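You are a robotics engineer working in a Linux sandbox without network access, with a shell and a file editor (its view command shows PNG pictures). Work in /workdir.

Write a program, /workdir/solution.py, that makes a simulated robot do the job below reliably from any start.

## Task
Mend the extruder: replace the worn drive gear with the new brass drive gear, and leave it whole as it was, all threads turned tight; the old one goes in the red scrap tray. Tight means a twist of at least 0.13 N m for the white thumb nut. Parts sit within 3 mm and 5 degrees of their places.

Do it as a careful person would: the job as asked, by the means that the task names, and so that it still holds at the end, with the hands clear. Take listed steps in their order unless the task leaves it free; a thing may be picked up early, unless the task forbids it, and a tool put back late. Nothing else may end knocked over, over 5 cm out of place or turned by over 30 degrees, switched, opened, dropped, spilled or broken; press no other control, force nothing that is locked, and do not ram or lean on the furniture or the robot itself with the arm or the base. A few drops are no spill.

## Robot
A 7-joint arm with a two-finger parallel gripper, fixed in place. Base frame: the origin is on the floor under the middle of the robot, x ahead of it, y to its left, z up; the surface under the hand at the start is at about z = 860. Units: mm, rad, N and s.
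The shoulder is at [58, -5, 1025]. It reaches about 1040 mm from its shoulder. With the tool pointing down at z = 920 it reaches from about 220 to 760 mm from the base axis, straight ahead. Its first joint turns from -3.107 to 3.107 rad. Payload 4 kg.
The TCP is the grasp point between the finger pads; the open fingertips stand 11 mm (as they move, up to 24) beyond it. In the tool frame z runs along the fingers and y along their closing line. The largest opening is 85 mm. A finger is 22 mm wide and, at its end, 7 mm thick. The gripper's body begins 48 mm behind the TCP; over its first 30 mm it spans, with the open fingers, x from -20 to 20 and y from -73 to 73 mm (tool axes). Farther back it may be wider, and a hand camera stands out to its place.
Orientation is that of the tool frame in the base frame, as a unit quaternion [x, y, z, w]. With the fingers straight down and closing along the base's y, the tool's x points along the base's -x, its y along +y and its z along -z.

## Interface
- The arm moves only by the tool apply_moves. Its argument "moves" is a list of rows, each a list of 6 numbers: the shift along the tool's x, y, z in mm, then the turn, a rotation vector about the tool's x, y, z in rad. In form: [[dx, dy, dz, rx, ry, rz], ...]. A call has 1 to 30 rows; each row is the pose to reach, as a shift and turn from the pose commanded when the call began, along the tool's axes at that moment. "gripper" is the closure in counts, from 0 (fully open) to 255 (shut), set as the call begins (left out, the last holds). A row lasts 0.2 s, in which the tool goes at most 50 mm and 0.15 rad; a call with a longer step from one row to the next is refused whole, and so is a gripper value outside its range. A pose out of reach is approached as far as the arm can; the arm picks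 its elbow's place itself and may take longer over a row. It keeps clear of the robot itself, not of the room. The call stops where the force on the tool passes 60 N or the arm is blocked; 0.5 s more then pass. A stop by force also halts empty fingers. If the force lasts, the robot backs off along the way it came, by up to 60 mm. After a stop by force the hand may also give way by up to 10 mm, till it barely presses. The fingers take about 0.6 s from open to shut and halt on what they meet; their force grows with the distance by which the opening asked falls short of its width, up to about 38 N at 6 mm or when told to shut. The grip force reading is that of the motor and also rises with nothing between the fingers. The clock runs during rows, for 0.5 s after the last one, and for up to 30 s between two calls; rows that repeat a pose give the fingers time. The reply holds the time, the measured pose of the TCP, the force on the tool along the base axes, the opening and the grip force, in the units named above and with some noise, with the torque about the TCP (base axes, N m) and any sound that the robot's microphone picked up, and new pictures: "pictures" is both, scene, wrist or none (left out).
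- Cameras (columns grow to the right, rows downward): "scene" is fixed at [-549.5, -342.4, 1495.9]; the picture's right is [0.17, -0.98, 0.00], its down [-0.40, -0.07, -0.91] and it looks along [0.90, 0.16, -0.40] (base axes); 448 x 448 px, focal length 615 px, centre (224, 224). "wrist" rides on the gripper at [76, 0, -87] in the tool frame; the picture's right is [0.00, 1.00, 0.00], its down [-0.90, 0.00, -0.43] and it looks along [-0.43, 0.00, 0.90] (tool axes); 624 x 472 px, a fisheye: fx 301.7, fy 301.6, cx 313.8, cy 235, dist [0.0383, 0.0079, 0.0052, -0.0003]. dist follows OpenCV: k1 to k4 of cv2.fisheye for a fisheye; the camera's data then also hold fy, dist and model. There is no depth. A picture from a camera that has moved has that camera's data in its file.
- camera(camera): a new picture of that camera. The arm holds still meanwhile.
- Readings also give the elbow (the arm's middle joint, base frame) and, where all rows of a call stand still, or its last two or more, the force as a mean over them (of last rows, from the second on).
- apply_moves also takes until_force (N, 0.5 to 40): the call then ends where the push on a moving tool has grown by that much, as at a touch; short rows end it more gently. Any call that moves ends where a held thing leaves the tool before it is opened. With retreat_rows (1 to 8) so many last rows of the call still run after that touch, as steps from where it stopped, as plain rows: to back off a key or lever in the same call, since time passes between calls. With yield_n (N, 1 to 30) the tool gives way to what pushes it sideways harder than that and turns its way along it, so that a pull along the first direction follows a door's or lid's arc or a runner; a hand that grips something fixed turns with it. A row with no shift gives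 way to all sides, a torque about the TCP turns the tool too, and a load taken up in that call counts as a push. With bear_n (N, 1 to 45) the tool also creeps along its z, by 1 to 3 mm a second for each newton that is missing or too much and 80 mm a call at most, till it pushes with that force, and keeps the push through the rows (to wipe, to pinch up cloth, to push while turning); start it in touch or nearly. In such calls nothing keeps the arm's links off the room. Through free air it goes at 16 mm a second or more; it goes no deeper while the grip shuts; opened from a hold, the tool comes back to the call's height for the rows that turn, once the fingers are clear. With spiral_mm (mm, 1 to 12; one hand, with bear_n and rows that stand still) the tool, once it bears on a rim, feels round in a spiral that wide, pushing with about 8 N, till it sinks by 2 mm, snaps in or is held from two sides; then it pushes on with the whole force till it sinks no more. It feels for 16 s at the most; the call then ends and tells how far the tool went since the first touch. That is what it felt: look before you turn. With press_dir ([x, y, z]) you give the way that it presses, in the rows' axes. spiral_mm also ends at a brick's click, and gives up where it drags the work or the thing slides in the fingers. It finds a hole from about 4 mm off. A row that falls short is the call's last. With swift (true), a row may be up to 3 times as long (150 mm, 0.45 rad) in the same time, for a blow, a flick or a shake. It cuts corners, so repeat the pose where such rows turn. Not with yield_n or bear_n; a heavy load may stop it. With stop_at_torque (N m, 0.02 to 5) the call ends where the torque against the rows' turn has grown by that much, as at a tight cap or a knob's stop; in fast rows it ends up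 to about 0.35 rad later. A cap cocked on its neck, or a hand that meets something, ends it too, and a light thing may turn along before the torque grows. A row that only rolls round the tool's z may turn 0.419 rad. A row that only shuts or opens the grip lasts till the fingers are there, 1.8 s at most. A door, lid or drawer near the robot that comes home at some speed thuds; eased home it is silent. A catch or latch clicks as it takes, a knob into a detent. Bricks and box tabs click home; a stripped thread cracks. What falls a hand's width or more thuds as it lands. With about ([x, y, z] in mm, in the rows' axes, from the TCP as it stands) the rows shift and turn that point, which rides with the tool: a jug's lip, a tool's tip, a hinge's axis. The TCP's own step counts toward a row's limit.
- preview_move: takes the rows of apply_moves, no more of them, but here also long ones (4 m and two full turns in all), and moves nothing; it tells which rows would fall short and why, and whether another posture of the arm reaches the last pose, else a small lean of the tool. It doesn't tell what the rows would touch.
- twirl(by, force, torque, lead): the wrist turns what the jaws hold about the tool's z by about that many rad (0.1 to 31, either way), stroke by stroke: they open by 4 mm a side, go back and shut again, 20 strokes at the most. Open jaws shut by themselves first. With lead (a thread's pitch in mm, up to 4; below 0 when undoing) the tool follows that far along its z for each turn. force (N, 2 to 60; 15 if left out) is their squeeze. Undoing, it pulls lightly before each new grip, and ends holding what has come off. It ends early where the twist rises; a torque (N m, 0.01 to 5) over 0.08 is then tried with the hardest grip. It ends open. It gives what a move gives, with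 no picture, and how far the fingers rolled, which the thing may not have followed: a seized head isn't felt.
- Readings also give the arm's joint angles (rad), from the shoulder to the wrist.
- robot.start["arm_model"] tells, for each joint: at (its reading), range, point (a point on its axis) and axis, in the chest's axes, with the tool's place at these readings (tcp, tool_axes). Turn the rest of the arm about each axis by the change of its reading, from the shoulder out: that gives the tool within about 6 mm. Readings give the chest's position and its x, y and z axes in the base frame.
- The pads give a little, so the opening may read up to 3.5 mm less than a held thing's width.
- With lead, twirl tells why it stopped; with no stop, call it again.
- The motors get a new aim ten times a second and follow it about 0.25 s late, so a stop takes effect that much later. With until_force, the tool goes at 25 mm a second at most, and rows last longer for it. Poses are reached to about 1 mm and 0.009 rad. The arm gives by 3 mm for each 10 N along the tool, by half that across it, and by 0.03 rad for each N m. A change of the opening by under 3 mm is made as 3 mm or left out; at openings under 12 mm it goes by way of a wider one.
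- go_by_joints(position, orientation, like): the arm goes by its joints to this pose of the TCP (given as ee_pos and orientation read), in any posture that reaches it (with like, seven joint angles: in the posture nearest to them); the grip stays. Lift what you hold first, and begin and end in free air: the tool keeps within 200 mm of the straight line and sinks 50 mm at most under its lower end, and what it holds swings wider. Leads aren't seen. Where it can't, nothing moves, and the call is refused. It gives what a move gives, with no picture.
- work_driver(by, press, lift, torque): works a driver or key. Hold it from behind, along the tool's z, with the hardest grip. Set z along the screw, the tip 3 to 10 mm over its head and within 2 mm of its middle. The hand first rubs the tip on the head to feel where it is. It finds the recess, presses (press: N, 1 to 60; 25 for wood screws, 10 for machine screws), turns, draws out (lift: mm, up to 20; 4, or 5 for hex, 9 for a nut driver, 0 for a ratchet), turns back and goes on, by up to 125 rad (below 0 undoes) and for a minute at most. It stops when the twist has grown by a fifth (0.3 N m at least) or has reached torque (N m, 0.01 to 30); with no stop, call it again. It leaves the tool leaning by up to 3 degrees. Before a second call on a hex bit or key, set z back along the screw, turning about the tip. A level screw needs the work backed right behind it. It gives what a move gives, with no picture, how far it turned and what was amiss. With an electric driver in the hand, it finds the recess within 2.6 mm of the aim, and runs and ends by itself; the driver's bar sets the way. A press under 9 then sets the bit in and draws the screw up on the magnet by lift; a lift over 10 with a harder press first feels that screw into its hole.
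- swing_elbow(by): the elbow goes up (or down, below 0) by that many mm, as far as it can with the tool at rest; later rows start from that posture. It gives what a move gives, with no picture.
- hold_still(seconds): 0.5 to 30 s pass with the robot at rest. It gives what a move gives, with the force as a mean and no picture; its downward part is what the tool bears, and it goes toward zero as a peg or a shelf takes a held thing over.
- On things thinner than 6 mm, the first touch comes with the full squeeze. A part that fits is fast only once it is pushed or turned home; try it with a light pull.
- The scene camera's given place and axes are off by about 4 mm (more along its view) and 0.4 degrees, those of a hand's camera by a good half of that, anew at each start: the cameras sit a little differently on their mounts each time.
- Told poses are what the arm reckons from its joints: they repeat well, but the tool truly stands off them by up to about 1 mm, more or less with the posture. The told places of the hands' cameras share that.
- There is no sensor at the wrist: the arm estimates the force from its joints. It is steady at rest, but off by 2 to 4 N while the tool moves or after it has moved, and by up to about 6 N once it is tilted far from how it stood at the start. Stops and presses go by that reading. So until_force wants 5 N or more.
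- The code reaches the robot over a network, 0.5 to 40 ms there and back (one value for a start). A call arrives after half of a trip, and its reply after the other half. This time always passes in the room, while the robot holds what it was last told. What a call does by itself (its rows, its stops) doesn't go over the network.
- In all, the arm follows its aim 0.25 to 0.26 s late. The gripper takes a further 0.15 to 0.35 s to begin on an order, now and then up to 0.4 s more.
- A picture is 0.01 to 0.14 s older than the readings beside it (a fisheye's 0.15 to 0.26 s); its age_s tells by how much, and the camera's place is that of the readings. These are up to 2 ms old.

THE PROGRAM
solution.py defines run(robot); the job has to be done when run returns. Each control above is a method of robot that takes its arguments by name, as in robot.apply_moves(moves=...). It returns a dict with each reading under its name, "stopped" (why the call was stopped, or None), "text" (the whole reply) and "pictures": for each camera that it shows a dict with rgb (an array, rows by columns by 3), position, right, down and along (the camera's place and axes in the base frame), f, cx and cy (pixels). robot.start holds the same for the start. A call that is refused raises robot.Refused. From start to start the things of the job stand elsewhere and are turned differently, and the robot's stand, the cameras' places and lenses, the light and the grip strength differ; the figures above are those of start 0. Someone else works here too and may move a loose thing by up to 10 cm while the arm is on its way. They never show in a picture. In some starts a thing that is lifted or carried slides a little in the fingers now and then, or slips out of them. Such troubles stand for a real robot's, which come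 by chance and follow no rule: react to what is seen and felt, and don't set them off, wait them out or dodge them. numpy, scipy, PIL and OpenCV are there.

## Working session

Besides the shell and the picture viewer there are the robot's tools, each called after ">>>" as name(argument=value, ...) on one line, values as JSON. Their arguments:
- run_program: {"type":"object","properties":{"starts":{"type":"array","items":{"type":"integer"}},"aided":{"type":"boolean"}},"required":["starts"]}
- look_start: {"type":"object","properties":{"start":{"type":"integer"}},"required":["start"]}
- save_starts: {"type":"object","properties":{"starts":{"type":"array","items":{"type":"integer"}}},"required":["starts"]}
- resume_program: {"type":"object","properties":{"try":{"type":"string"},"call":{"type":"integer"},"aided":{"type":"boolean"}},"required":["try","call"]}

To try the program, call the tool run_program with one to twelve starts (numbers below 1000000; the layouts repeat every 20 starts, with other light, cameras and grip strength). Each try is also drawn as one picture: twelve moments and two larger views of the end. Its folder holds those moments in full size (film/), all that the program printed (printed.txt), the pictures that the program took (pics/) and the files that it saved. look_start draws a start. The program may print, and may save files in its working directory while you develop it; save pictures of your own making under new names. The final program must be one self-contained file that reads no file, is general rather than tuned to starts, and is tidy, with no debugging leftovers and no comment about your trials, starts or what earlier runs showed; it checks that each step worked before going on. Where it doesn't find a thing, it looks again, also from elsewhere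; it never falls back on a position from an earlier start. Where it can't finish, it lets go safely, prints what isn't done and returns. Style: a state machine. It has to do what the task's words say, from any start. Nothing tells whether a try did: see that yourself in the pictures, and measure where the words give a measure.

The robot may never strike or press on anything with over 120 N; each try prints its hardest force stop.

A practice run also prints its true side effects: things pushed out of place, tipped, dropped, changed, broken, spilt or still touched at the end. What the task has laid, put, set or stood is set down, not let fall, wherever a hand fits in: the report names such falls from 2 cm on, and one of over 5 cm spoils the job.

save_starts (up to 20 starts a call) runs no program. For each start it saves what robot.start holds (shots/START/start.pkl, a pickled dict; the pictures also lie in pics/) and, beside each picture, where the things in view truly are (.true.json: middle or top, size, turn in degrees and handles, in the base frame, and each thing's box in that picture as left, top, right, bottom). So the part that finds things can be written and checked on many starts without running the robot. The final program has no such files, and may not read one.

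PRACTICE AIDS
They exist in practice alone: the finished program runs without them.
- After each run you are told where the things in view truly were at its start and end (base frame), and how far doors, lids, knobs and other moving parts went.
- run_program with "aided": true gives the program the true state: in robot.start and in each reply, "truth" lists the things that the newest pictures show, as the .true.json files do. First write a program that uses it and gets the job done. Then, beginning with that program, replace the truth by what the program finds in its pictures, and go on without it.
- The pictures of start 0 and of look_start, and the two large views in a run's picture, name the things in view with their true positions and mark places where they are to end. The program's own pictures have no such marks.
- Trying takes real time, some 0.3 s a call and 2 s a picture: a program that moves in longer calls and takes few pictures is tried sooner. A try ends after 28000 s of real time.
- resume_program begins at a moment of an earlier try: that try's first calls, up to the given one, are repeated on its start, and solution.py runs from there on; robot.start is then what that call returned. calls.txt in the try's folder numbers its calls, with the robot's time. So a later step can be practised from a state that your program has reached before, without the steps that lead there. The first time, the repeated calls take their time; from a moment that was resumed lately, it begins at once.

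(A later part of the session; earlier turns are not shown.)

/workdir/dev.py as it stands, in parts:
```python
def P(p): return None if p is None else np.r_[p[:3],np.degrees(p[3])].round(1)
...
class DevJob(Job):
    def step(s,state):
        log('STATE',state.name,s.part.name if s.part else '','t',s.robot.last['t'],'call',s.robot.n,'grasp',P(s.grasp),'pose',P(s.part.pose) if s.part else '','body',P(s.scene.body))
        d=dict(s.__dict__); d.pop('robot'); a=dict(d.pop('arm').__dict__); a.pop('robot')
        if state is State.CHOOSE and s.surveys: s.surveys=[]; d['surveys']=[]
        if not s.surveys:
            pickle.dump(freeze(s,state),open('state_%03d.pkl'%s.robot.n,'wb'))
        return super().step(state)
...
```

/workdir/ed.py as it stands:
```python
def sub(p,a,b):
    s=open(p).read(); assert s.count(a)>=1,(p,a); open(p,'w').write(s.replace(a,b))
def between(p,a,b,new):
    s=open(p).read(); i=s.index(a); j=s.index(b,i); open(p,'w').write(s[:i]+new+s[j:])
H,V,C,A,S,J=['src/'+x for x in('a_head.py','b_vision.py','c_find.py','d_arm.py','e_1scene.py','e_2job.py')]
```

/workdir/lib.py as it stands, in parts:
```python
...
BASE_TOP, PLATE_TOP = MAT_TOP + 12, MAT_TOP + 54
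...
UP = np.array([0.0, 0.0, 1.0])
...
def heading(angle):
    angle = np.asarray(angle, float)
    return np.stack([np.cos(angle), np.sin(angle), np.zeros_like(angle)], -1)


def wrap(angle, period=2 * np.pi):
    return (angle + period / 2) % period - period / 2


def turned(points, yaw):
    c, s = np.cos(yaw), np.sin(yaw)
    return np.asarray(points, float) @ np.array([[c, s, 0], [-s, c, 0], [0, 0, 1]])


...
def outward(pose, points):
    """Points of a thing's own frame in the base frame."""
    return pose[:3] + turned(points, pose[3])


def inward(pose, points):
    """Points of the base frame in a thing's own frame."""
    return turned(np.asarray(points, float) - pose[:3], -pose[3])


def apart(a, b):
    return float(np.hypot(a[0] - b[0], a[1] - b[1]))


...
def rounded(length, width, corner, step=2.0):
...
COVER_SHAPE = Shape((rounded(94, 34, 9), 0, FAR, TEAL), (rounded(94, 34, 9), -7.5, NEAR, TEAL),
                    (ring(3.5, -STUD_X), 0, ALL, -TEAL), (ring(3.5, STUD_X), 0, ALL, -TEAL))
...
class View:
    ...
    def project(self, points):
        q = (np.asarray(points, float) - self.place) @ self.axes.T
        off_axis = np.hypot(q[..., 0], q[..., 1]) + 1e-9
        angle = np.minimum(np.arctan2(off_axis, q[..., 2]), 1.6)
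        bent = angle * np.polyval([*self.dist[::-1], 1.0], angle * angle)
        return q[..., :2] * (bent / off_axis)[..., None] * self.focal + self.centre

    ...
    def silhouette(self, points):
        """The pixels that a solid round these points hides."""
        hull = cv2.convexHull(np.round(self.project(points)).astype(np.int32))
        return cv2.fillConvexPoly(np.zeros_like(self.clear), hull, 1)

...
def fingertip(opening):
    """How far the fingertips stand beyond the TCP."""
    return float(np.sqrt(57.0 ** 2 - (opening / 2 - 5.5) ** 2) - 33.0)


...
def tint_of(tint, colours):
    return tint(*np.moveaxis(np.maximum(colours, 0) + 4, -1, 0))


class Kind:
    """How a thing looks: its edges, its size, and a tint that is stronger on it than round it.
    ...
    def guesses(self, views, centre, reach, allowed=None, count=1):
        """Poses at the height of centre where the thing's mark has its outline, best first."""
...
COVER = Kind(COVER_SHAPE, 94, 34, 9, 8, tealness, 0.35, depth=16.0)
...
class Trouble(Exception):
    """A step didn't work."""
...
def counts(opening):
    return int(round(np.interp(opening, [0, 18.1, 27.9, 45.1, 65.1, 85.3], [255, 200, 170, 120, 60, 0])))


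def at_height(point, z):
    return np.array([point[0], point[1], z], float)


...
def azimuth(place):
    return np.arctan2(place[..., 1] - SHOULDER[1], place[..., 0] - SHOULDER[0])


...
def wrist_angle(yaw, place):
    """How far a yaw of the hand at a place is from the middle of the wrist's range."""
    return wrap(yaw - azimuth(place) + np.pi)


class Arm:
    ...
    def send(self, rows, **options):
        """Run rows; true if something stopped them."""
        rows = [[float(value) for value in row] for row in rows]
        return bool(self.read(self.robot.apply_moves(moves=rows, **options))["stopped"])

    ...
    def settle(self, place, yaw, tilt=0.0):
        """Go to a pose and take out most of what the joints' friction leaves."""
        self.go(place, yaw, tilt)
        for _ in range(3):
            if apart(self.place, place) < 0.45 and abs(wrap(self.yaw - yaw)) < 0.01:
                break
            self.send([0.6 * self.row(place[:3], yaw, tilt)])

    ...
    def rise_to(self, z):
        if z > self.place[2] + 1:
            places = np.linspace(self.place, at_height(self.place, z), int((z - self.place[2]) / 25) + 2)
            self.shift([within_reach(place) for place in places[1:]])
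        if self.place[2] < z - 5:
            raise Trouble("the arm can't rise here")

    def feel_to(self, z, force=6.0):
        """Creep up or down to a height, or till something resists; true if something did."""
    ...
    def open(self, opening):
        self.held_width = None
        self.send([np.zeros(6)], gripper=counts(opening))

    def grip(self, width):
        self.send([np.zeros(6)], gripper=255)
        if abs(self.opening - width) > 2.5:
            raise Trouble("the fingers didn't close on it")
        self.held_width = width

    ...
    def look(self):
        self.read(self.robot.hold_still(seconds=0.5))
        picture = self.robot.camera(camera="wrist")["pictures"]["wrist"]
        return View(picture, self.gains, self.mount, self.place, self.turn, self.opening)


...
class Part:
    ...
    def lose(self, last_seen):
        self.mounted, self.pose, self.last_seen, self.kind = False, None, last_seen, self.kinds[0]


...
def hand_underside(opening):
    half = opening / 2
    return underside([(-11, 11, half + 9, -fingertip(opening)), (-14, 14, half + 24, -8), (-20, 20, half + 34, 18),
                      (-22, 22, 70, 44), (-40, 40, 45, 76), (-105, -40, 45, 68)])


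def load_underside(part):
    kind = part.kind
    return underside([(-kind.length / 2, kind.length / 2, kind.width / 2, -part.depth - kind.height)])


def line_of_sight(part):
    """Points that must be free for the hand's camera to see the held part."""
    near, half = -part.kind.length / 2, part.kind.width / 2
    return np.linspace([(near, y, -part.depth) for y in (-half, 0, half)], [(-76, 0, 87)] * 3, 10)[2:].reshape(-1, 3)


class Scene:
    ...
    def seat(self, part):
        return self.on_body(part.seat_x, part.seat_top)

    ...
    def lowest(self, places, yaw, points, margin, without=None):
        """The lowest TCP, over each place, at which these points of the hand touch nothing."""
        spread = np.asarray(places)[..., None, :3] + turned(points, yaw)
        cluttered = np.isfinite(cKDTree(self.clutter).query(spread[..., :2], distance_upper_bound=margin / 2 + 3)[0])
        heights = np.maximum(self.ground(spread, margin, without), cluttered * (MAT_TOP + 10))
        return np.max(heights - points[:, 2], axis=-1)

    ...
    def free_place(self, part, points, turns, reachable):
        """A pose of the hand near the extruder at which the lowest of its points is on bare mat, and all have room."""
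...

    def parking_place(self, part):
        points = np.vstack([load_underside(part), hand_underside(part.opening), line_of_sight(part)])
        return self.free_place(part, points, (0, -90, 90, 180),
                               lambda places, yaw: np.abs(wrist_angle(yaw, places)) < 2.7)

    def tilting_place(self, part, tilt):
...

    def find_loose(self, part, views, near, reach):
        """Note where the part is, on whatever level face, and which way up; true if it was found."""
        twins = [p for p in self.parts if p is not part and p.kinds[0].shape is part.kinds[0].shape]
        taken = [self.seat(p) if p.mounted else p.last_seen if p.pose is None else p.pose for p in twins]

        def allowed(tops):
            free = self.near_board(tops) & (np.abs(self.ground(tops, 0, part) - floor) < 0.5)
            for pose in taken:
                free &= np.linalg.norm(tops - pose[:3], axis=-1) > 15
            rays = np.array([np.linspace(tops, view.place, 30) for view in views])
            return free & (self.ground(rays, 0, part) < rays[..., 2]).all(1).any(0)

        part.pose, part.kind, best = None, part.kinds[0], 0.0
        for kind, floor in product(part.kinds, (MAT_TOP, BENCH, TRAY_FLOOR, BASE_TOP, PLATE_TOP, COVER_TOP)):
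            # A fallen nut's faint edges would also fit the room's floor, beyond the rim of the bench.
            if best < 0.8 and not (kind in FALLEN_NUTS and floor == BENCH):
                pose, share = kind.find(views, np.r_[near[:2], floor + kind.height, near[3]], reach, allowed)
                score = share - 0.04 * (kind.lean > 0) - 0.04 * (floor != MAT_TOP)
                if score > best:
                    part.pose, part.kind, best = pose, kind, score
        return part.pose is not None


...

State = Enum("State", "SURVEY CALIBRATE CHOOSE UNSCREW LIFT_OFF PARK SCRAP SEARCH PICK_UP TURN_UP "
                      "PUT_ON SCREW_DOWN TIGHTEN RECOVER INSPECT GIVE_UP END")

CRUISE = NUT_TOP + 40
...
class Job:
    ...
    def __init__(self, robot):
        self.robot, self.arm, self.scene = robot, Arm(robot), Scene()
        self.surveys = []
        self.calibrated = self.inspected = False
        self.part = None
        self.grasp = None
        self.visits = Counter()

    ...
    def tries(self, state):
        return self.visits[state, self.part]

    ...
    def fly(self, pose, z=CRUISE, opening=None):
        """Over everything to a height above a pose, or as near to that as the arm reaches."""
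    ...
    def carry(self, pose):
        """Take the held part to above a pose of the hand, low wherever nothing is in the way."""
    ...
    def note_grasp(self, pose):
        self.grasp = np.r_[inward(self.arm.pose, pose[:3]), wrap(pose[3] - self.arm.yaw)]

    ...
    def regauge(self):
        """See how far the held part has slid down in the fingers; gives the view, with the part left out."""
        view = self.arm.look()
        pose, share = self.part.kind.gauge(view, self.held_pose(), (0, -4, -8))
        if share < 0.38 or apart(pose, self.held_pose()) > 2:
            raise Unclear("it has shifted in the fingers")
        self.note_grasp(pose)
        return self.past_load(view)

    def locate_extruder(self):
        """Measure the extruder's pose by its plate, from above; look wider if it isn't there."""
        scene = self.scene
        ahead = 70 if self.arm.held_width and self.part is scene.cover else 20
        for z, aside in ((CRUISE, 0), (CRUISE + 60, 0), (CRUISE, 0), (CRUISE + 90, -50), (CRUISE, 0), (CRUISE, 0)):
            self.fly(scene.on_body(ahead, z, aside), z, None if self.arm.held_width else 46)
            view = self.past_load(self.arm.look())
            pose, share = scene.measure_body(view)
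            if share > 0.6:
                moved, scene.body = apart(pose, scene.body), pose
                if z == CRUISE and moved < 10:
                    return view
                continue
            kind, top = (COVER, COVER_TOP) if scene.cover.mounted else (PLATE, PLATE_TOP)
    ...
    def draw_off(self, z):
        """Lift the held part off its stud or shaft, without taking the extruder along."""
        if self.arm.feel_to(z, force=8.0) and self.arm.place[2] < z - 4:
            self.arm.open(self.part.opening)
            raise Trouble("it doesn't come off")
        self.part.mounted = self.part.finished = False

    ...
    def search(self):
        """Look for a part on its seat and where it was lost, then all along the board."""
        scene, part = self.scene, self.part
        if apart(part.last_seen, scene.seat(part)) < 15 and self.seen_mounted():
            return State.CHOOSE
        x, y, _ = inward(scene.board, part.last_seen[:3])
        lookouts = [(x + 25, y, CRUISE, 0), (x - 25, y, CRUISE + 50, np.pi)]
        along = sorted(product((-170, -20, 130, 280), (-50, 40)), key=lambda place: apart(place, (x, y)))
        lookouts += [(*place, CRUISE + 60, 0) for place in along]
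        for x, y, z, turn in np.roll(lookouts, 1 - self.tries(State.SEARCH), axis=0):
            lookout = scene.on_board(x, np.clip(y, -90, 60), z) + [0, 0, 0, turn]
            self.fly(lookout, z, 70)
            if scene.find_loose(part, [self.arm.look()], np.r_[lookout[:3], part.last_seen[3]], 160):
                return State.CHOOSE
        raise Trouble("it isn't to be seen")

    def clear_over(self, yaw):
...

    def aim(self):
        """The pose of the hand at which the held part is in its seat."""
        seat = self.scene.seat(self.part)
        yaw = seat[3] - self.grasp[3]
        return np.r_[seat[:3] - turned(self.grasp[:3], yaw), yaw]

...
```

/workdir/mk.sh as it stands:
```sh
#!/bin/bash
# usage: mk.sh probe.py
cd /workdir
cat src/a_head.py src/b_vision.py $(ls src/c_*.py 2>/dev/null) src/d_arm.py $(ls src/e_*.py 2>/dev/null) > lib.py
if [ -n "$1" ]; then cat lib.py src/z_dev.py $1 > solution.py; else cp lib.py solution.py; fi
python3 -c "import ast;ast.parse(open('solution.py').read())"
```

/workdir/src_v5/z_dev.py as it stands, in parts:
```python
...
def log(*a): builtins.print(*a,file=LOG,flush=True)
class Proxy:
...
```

View /workdir/v/a.png

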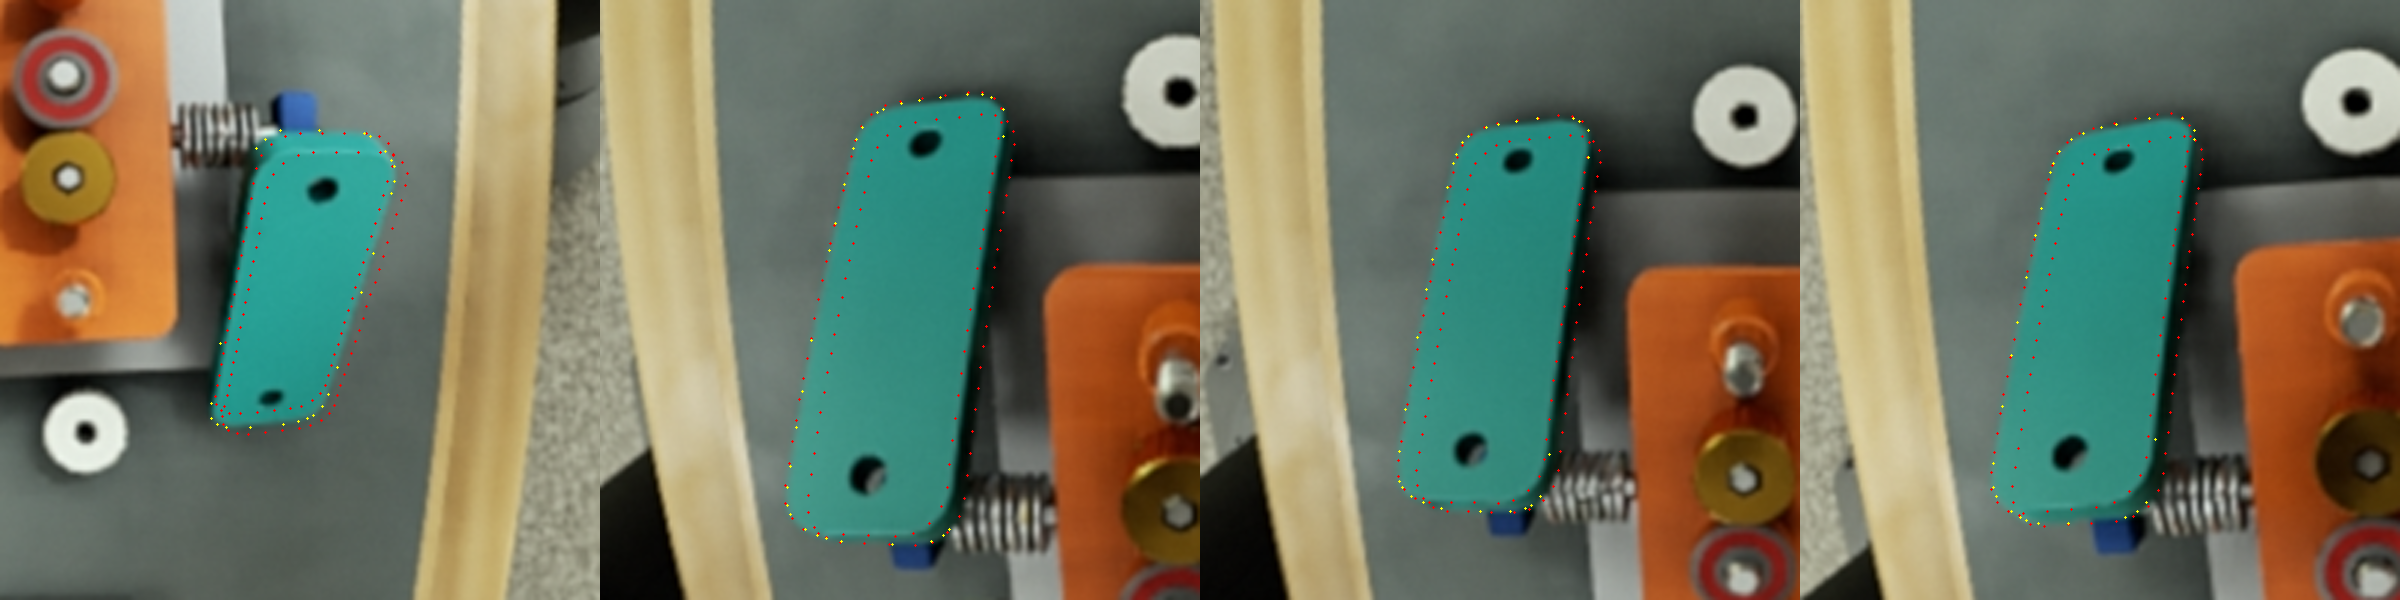

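```bash
cd /workdir; python3 - <<'EOF'
from ed import *
open(C,'a').write('''
COVER_SOLID = np.vstack([rounded(94, 34, 9, 4)[0] + z * UP for z in (-4, 4)])


def extents(pixels):
    """How far these pixels reach in each direction of the picture."""
    return np.max(pixels @ heading(np.arange(48) * np.pi / 24)[:, :2].T, axis=0)


def slanted_cover(views, guess):
    """The middle and the turn of a cover that lies any way at about a pose, by its teal outline; else None."""
    outlines = []
    for view in views:
        teal = (tint_of(tealness, view.rgb) > 0.5) & (view.rgb[..., 2] < 1.2 * view.rgb[..., 1]) & (view.clear > 0)
        labels = ndimage.label(ndimage.binary_opening(teal, iterations=2))[0]
        patch = np.isin(labels, labels[view.silhouette(outward(guess, COVER.hull)) > 0]) & (labels > 0)
        if patch.any():
            outlines.append((view, extents(np.argwhere(patch)[:, ::-1])))
    if len(outlines) < 2:
        return None

    def misfit(x):
        points = x[:3] + Rotation.from_euler("ZYX", x[3:]).apply(COVER_SOLID)
        return np.concatenate([extents(view.project(points)) - outline for view, outline in outlines])

    best = min((least_squares(misfit, [*guess, pitch, roll], loss="soft_l1", x_scale=[1, 1, 1, 0.03, 0.03, 0.06])
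                for pitch, roll in product((-0.6, 0.6), (-1, 0, 1))), key=lambda result: result.cost)
    return (best.x[:3], Rotation.from_euler("ZYX", best.x[3:])) if np.median(np.abs(best.fun)) < 2 else None
''')
sub(A,'''    def grip(self, width):
        self.send([np.zeros(6)], gripper=255)
        if abs(self.opening - width) > 2.5:''','''    def grip(self, width, wider=2.5):
        self.send([np.zeros(6)], gripper=255)
        if not -2.5 <= self.opening - width <= wider:''')
sub(S,'''    def find_loose(self''','''    def slant_grasp(self, middle, turn, offset):
        """A pose and an opening of the hand, fingers down, that take the slanted cover about so far from its middle."""
        along, across, normal = turn.as_matrix().T
        yaw = azimuth(middle) + np.pi + wrap(np.arctan2(along[1], along[0]) - azimuth(middle), np.pi)
        edges = turned([side * 17 * across + face * 4 * normal for side in (-1, 1) for face in (-1, 1)], -yaw)
        opening = np.ptp(edges[:, 1]) + 13
        offsets = np.linspace(-36, 36, 13)
        places = middle + np.outer(offsets, along) + (edges[:, 2].min() + fingertip(opening) - 2) * UP
        room = np.maximum(self.lowest(places, yaw, hand_underside(opening), 0, self.cover) + 2, places[:, 2])
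        best = np.argmin(room - places[:, 2] + 0.1 * np.abs(offsets - offset))
        return np.r_[at_height(places[best], room[best]), yaw], opening

    def find_loose(self''')
sub(J,'''SEARCH PICK_UP TURN_UP "
                      "PUT_ON''','''SEARCH PICK_UP TURN_UP "
                      "LAY_FLAT PUT_ON''')
sub(J,'''        self.grasp = None
''','''        self.grasp = self.slant = None
''')
sub(J,'''            if scene.find_loose(part, [self.arm.look()], np.r_[lookout[:3], part.last_seen[3]], 160):
                return State.CHOOSE
        raise Trouble("it isn't to be seen")
''','''            view = self.arm.look()
            if scene.find_loose(part, [view], np.r_[lookout[:3], part.last_seen[3]], 160):
                return State.CHOOSE
            if part is scene.cover and self.seen_slanted(view):
                return State.LAY_FLAT
        # It may lie under another lost part, so the others are now looked for first.
        scene.parts.sort(key=lambda other: other is part)
        raise Trouble("it isn't to be seen")

    def seen_slanted(self, view):
        """Look from all round at a teal patch in a view; true if it is the cover, and note how that lies."""
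        self.slant = None
        for guess in COVER.guesses([view], at_height(view.tcp, PLATE_TOP - 20), 160, self.scene.near_board):
            views = []
            for yaw in azimuth(guess) + np.pi + np.array([2.3, 0.8, -0.8, -2.3]):
                self.fly(np.r_[guess[:3] + 20 * heading(yaw), yaw], CRUISE + 30)
                views.append(self.arm.look())
            self.slant = slanted_cover(views, guess)
        return self.slant is not None
''')
sub(J,'''    def aim(self):''','''    def lay_flat(self):
        """Take the cover as it leans, stand its low end on the mat, and let it swing down in a light grip."""
        arm, scene, cover = self.arm, self.scene, self.part
        middle, turn = self.slant
        solid = middle + turn.apply(COVER_SOLID)
        pose, opening = scene.slant_grasp(middle, turn, (0, 30, -30)[(self.tries(State.LAY_FLAT) - 1) % 3])
        place = scene.parking_place(cover, solid)
        self.fly(pose, CRUISE + 30, opening)
        arm.settle(at_height(pose, max(pose[2] + 20, solid[:, 2].max() + 28)), pose[3])
        arm.feel_to(pose[2])
        arm.grip(COVER.height, wider=COVER.width)
        self.note_grasp(np.r_[at_height(middle, solid[:, 2].max()), arm.yaw])
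        length = 2 * np.abs(inward(arm.pose, solid)[:, 0]).max()
        cover.kind = Kind(COVER_SHAPE, length, COVER.width, 0, np.ptp(solid[:, 2]), tealness, 0, depth=-self.grasp[2])
        self.draw_off(arm.place[2] + 25)
        self.carry(place - np.r_[self.grasp[0] * heading(place[3]), 0])
        arm.feel_to(place[2])
        arm.open(arm.opening + 1)
        arm.feel_to(place[2], force=15.0)
        cover.lose(place)
        arm.open(cover.opening)
        arm.rise_to(CRUISE)
        return State.SEARCH

    def aim(self):''')
sub(S,'''    def parking_place(self, part):
        points = np.vstack([load_underside(part), hand_underside(part.opening), line_of_sight(part)])
        return self.free_place(part, points, (0, -90, 90, 180),
                               lambda places, yaw: np.abs(wrist_angle(yaw, places)) < 2.7)
''','''    def parking_place(self, part, avoid=None):
        points = np.vstack([load_underside(part), hand_underside(part.opening), line_of_sight(part)])
        return self.free_place(part, points, (0, -90, 90, 180),
                               lambda places, yaw: np.abs(wrist_angle(yaw, places)) < 2.7)
''')
EOF
grep -n "counts\b" src/*.py | head; grep -h "gripper:255" runs/029_start71/log.txt | head -12 | cut -c1-200; grep -hE "gripper:(1[0-9][0-9]|[0-9][0-9])," runs/029_start71/log.txt | head -12 | cut -c1-200
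```

```text
src/b_vision.py:87:        counts = [len(loop[0][0]) for loop in loops]
src/b_vision.py:90:        self.side = np.repeat([loop[2] for loop in loops], counts)
src/b_vision.py:91:        self.tone = np.repeat([loop[3] for loop in loops], counts, axis=0)
src/c_find.py:45:    It counts as found where least_share of its edges show, and the tint on at least tinted per cent of it;
src/d_arm.py:25:def counts(opening):
src/d_arm.py:141:        self.send([np.zeros(6)], gripper=counts(opening))
src/e_2job.py:56:            arm.go(goal, pose[3], **({} if opening is None else {"gripper": counts(opening)}))
#43 mv {gripper:255,n:1,end:[0.0,0.0,0.0,0.0,0.0,0.0]} | t 62.4 p [579.4, -134.1, 976.1] ypr [-143.8    0.     0.4] F [-1.62, 0.4, 0.7] Tz 0.17 w 22.8 26.2 q37 0.148 0.948 
#49 mv {gripper:255,n:1,end:[0.0,0.0,0.0,0.0,0.0,0.0]} | t 272.4 p [579.8, -134.0, 987.8] ypr [-4.1 -0.5  0. ] F [0.79, 0.32, -0.15] Tz 0.02 w 22.8 25.3 q37 -0.695 3.021 
#73 mv {gripper:255,n:1,end:[0.0,0.0,0.0,0.0,0.0,0.0]} | t 303.6 p [521.8, -176.9, 976.7] ypr [-143.6   -0.     0.1] F [0.73, 0.66, 0.04] Tz 0.11 w 22.8 25.8 q37 -0.108 0.956 
#79 mv {gripper:255,n:1,end:[0.0,0.0,0.0,0.0,0.0,0.0]} | t 516.4 p [520.9, -177.8, 988.5] ypr [ 5.5  0.1 -0.3] F [0.75, 1.69, -1.01] Tz 0.0 w 22.8 25.2 q37 -1.211 3.028 
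#98 mv {gripper:255,n:1,end:[0.0,0.0,0.0,0.0,0.0,0.0]} | t 544.1 p [550.3, -156.0, 964.4] ypr [-143.4   -0.2   -0.2] F [0.3, 2.08, -1.31] Tz 0.11 w 34.0 25.4 q37 -0.567 0.686 
#119 mv {gripper:255,n:1,end:[0.0,0.0,0.0,0.0,0.0,0.0]} | t 572.4 p [558.9, -149.7, 950.4] ypr [-143.3   -0.1    0.3] F [0.3, 1.66, 0.47] Tz 0.31 w 19.6 26.1 q37 -0.55 0.667 
#146 mv {gripper:255,n:1,end:[0.0,0.0,0.0,0.0,0.0,0.0]} | t 606.4 p [396.5, -306.0, 896.4] ypr [-133.1    0.2   -0.1] F [-0.54, 0.89, 0.55] Tz 0.2 w 19.6 26.5 q37 -0.567 1.236 
#172 mv {gripper:255,n:1,end:[0.0,0.0,0.0,0.0,0.0,0.0]} | t 632.7 p [536.6, -273.4, 893.3] ypr [-132.6    0.2   -0.3] F [0.27, 1.92, -0.01] Tz 0.07 w 34.0 26.0 q37 -0.557 1.056 
#199 mv {gripper:255,n:1,end:[0.0,0.0,0.0,0.0,0.0,0.0]} | t 659.9 p [608.4, -72.7, 897.0] ypr [-132.7   -0.2    0.2] F [-0.79, 1.61, -0.22] Tz 0.29 w 22.8 25.7 q37 -0.552 0.661 
#231 mv {gripper:255,n:1,end:[0.0,0.0,0.0,0.0,0.0,0.0]} | t 875.2 p [580.2, -134.4, 977.4] ypr [-143.3    0.1   -0.2] F [-0.03, 1.77, -1.53] Tz 0.2 w 22.8 25.9 q37 -0.134 0.84 
#239 mv {gripper:255,n:1,end:[0.0,0.0,0.0,0.0,0.0,0.0]} | t 881.8 p [580.5, -134.1, 977.4] ypr [-155.3    0.2   -0.2] F [0.42, 2.05, -1.45] Tz 0.23 w 22.4 25.6 q37 -0.084 0.653 
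#257 mv {gripper:255,n:1,end:[0.0,0.0,0.0,0.0,0.0,0.0]} | t 900.6 p [456.0, -195.0, 895.7] ypr [-132.4    0.    -0.1] F [-0.35, 1.54, -1.43] Tz 0.21 w 23.2 25.5 q37 -0.12 1.229 
#34 mv {gripper:117,n:25,end:[19.76,-2.04,0.31,-0.0,0.0,3.04]} | t 54.5 p [534.4, -167.3, 1002.3] ypr [-143.4    0.1   -0.2] F [-0.3, 0.7, -0.7] Tz 0.05 w 46.0 0.1 q37 0.162 1.047 
#37 mv {gripper:146,n:2,end:[55.69,0.02,-0.44,-0.0,0.0,-0.0]} | t 56.5 p [579.7, -135.0, 1002.8] ypr [-143.3   -0.3    0.1] F [-0.7, 0.5, -0.6] Tz -0.01 w 36.0 0.1 q37 0.152 0.955 
#56 mv {gripper:155,n:1,end:[0.0,0.0,0.0,0.0,0.0,0.0]} | t 287.8 p [609.6, -73.0, 897.3] ypr [-132.8   -0.     0.1] F [0.31, 0.27, 0.34] Tz 0.27 w 32.8 0.1 q37 -0.152 0.876 
#61 mv {gripper:117,n:4,end:[-119.8,8.72,0.41,0.0,0.0,0.19]} | t 293.1 p [534.3, -167.6, 1001.7] ypr [-143.2    0.4   -0. ] F [0.1, -0.1, -0.5] Tz 0.09 w 46.0 0.0 q37 -0.115 0.942 
#64 mv {gripper:146,n:1,end:[-15.5,0.37,-0.47,-0.0,-0.0,0.0]} | t 295.4 p [522.8, -176.9, 1001.9] ypr [-143.6   -0.4    0. ] F [0.5, 0.2, 0.1] Tz 0.16 w 36.0 0.0 q37 -0.108 0.956 
#86 mv {gripper:155,n:1,end:[0.0,0.0,0.0,0.0,0.0,0.0]} | t 532.0 p [457.1, -194.6, 897.9] ypr [-132.7    0.1   -0.2] F [0.01, 0.94, -0.18] Tz 0.18 w 32.8 0.0 q37 -0.604 0.946 
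#91 mv {gripper:117,n:3,end:[72.01,39.97,0.55,-0.0,-0.0,0.19]} | t 537.4 p [535.5, -168.3, 1001.4] ypr [-143.4   -0.1   -0.1] F [0.7, 1.0, -2.9] Tz 0.1 w 46.0 0.1 q37 -0.565 0.742 
#94 mv {gripper:114,n:1,end:[19.38,-0.78,-0.36,0.0,-0.0,-0.0]} | t 539.2 p [550.1, -155.8, 1001.8] ypr [-143.4   -0.     0.1] F [-0.5, 1.3, -0.1] Tz 0.15 w 46.0 0.0 q37 -0.56 0.712 
#105 mv {gripper:123,n:1,end:[0.0,0.0,0.0,0.0,0.0,0.0]} | t 558.5 p [537.3, -273.6, 892.3] ypr [-132.5   -0.1   -0.2] F [0.29, -0.68, 0.55] Tz 0.26 w 44.0 0.1 q37 -0.564 1.044 
#110 mv {gripper:117,n:4,end:[76.48,-72.88,0.42,-0.0,0.0,0.19]} | t 563.4 p [535.5, -167.9, 1002.4] ypr [-143.2   -0.3    0. ] F [0.5, 1.0, 0.6] Tz -0.09 w 46.8 0.1 q37 -0.553 0.749 
#113 mv {gripper:155,n:1,end:[29.61,-0.09,-0.24,-0.0,0.0,0.0]} | t 565.7 p [558.6, -150.5, 1002.2] ypr [-143.3    0.    -0.1] F [1.3, 0.7, -0.3] Tz 0.05 w 32.8 0.0 q37 -0.572 0.695 
#130 mv {gripper:164,n:1,end:[0.0,0.0,0.0,0.0,0.0,0.0]} | t 588.0 p [351.4, -399.6, 900.4] ypr [-132.5    0.1    0. ] F [-0.91, 0.68, -0.68] Tz 0.28 w 30.8 0.2 q37 -0.571 1.454 
```

```bash
cd /workdir; python3 - <<'EOF'
from ed import *
sub(S,"def parking_place(self, part, avoid=None):","def parking_place(self, part):")
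between(J,'    def lay_flat(self):','    def aim(self):','''    def lay_flat(self):
        """Take the cover as it leans, stand its low end on the mat, and let it swing down in a light grip."""
        arm, scene, cover = self.arm, self.scene, self.part
        middle, turn = self.slant
        solid = middle + turn.apply(COVER_SOLID)
        top, height = solid[:, 2].max(), np.ptp(solid[:, 2])
        pose, opening = scene.slant_grasp(middle, turn, (-30, 0, 30)[self.tries(State.LAY_FLAT) % 3])
        self.fly(pose, CRUISE + 30, opening)
        arm.settle(at_height(pose, max(pose[2] + 20, top + 28)), pose[3])
        arm.feel_to(pose[2])
        arm.grip(COVER.height, wider=COVER.width)
        self.note_grasp(np.r_[at_height(middle, top), arm.yaw])
        self.draw_off(arm.place[2] + 25)
        # Whatever propped the cover up is still there.
        scene.clutter = np.vstack([scene.clutter, solid[:, :2]])
        place = scene.parking_place(cover)
        length = COVER.length + 2 * abs(self.grasp[0])
        cover.kind = Kind(COVER_SHAPE, length, COVER.width, 0, height, tealness, 0, depth=-self.grasp[2])
        self.carry(place - np.r_[self.grasp[0] * heading(place[3]), 0])
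        arm.feel_to(place[2])
        cover.lose(place)
        arm.open(arm.opening - 1.5)
        arm.feel_to(place[2], force=15.0)
        arm.open(cover.opening)
        return State.SEARCH

''')
EOF
cat > p13.py <<'EOF'

_sc=slanted_cover
def slanted_cover(views,guess):
    r=_sc(views,guess)
    log('   SLANT',P(guess),'->',None if r is None else (r[0],np.degrees(r[1].as_euler('ZYX'))))
    for t in PROXY[0].truth or []:
        if 'cover' in t['name']: log('   T',t)
    return r
PROXY=[None]
class Inject(DevJob):
    left=6
    rng=None
    def destination(s):
        d=super().destination(); arm,part,sc=s.arm,s.part,s.scene
        if part is sc.cover:
            if s.rng is None: s.rng=np.random.default_rng(int(sc.body[0]*100)); s.clutter0=sc.clutter.copy()
            else: log('RECOVERED')
            if not s.left: s.done=True; return State.END
            s.left-=1; s.visits.clear(); sc.clutter=s.clutter0.copy()
            park=sc.parking_place(part); seat=sc.seat(part); u=s.rng.random()
            if u<0.2:
                nut=sc.nuts[s.rng.integers(2)]
                pose=np.r_[nut.pose[:3],sc.board[3]]+np.r_[s.rng.normal(0,12),s.rng.normal(0,12),0,0]
            else:
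                k=s.rng.uniform(0,95)/apart(park,seat); park[3]=seat[3]+wrap(park[3]-seat[3])
                pose=seat+min(k,1)*(park-seat)+np.r_[s.rng.normal(0,5,2),0,s.rng.normal(0,.1)]
            s.carry(pose)
            log('INJECT',u,inward(sc.body,arm.place),np.degrees(wrap(arm.yaw-sc.body[3])))
            arm.send([np.zeros(6)],gripper=counts(part.kind.width+6)); arm.send([np.zeros(6)],gripper=255)
            log('NOT DROPPED')
        return d
def run(robot):
    r=Proxy(robot); PROXY[0]=r; j=Inject(r); r.mount=lambda:j.arm.mount; r.gains=lambda:j.arm.gains
    state=State.SURVEY
    while state is not State.END:
        if r.last['t']>1500 or r.n>650: log('CUT'); return
        state=j.step(state)
EOF
./mk.sh "dev.py p13.py"
```

```text
(no output)
```

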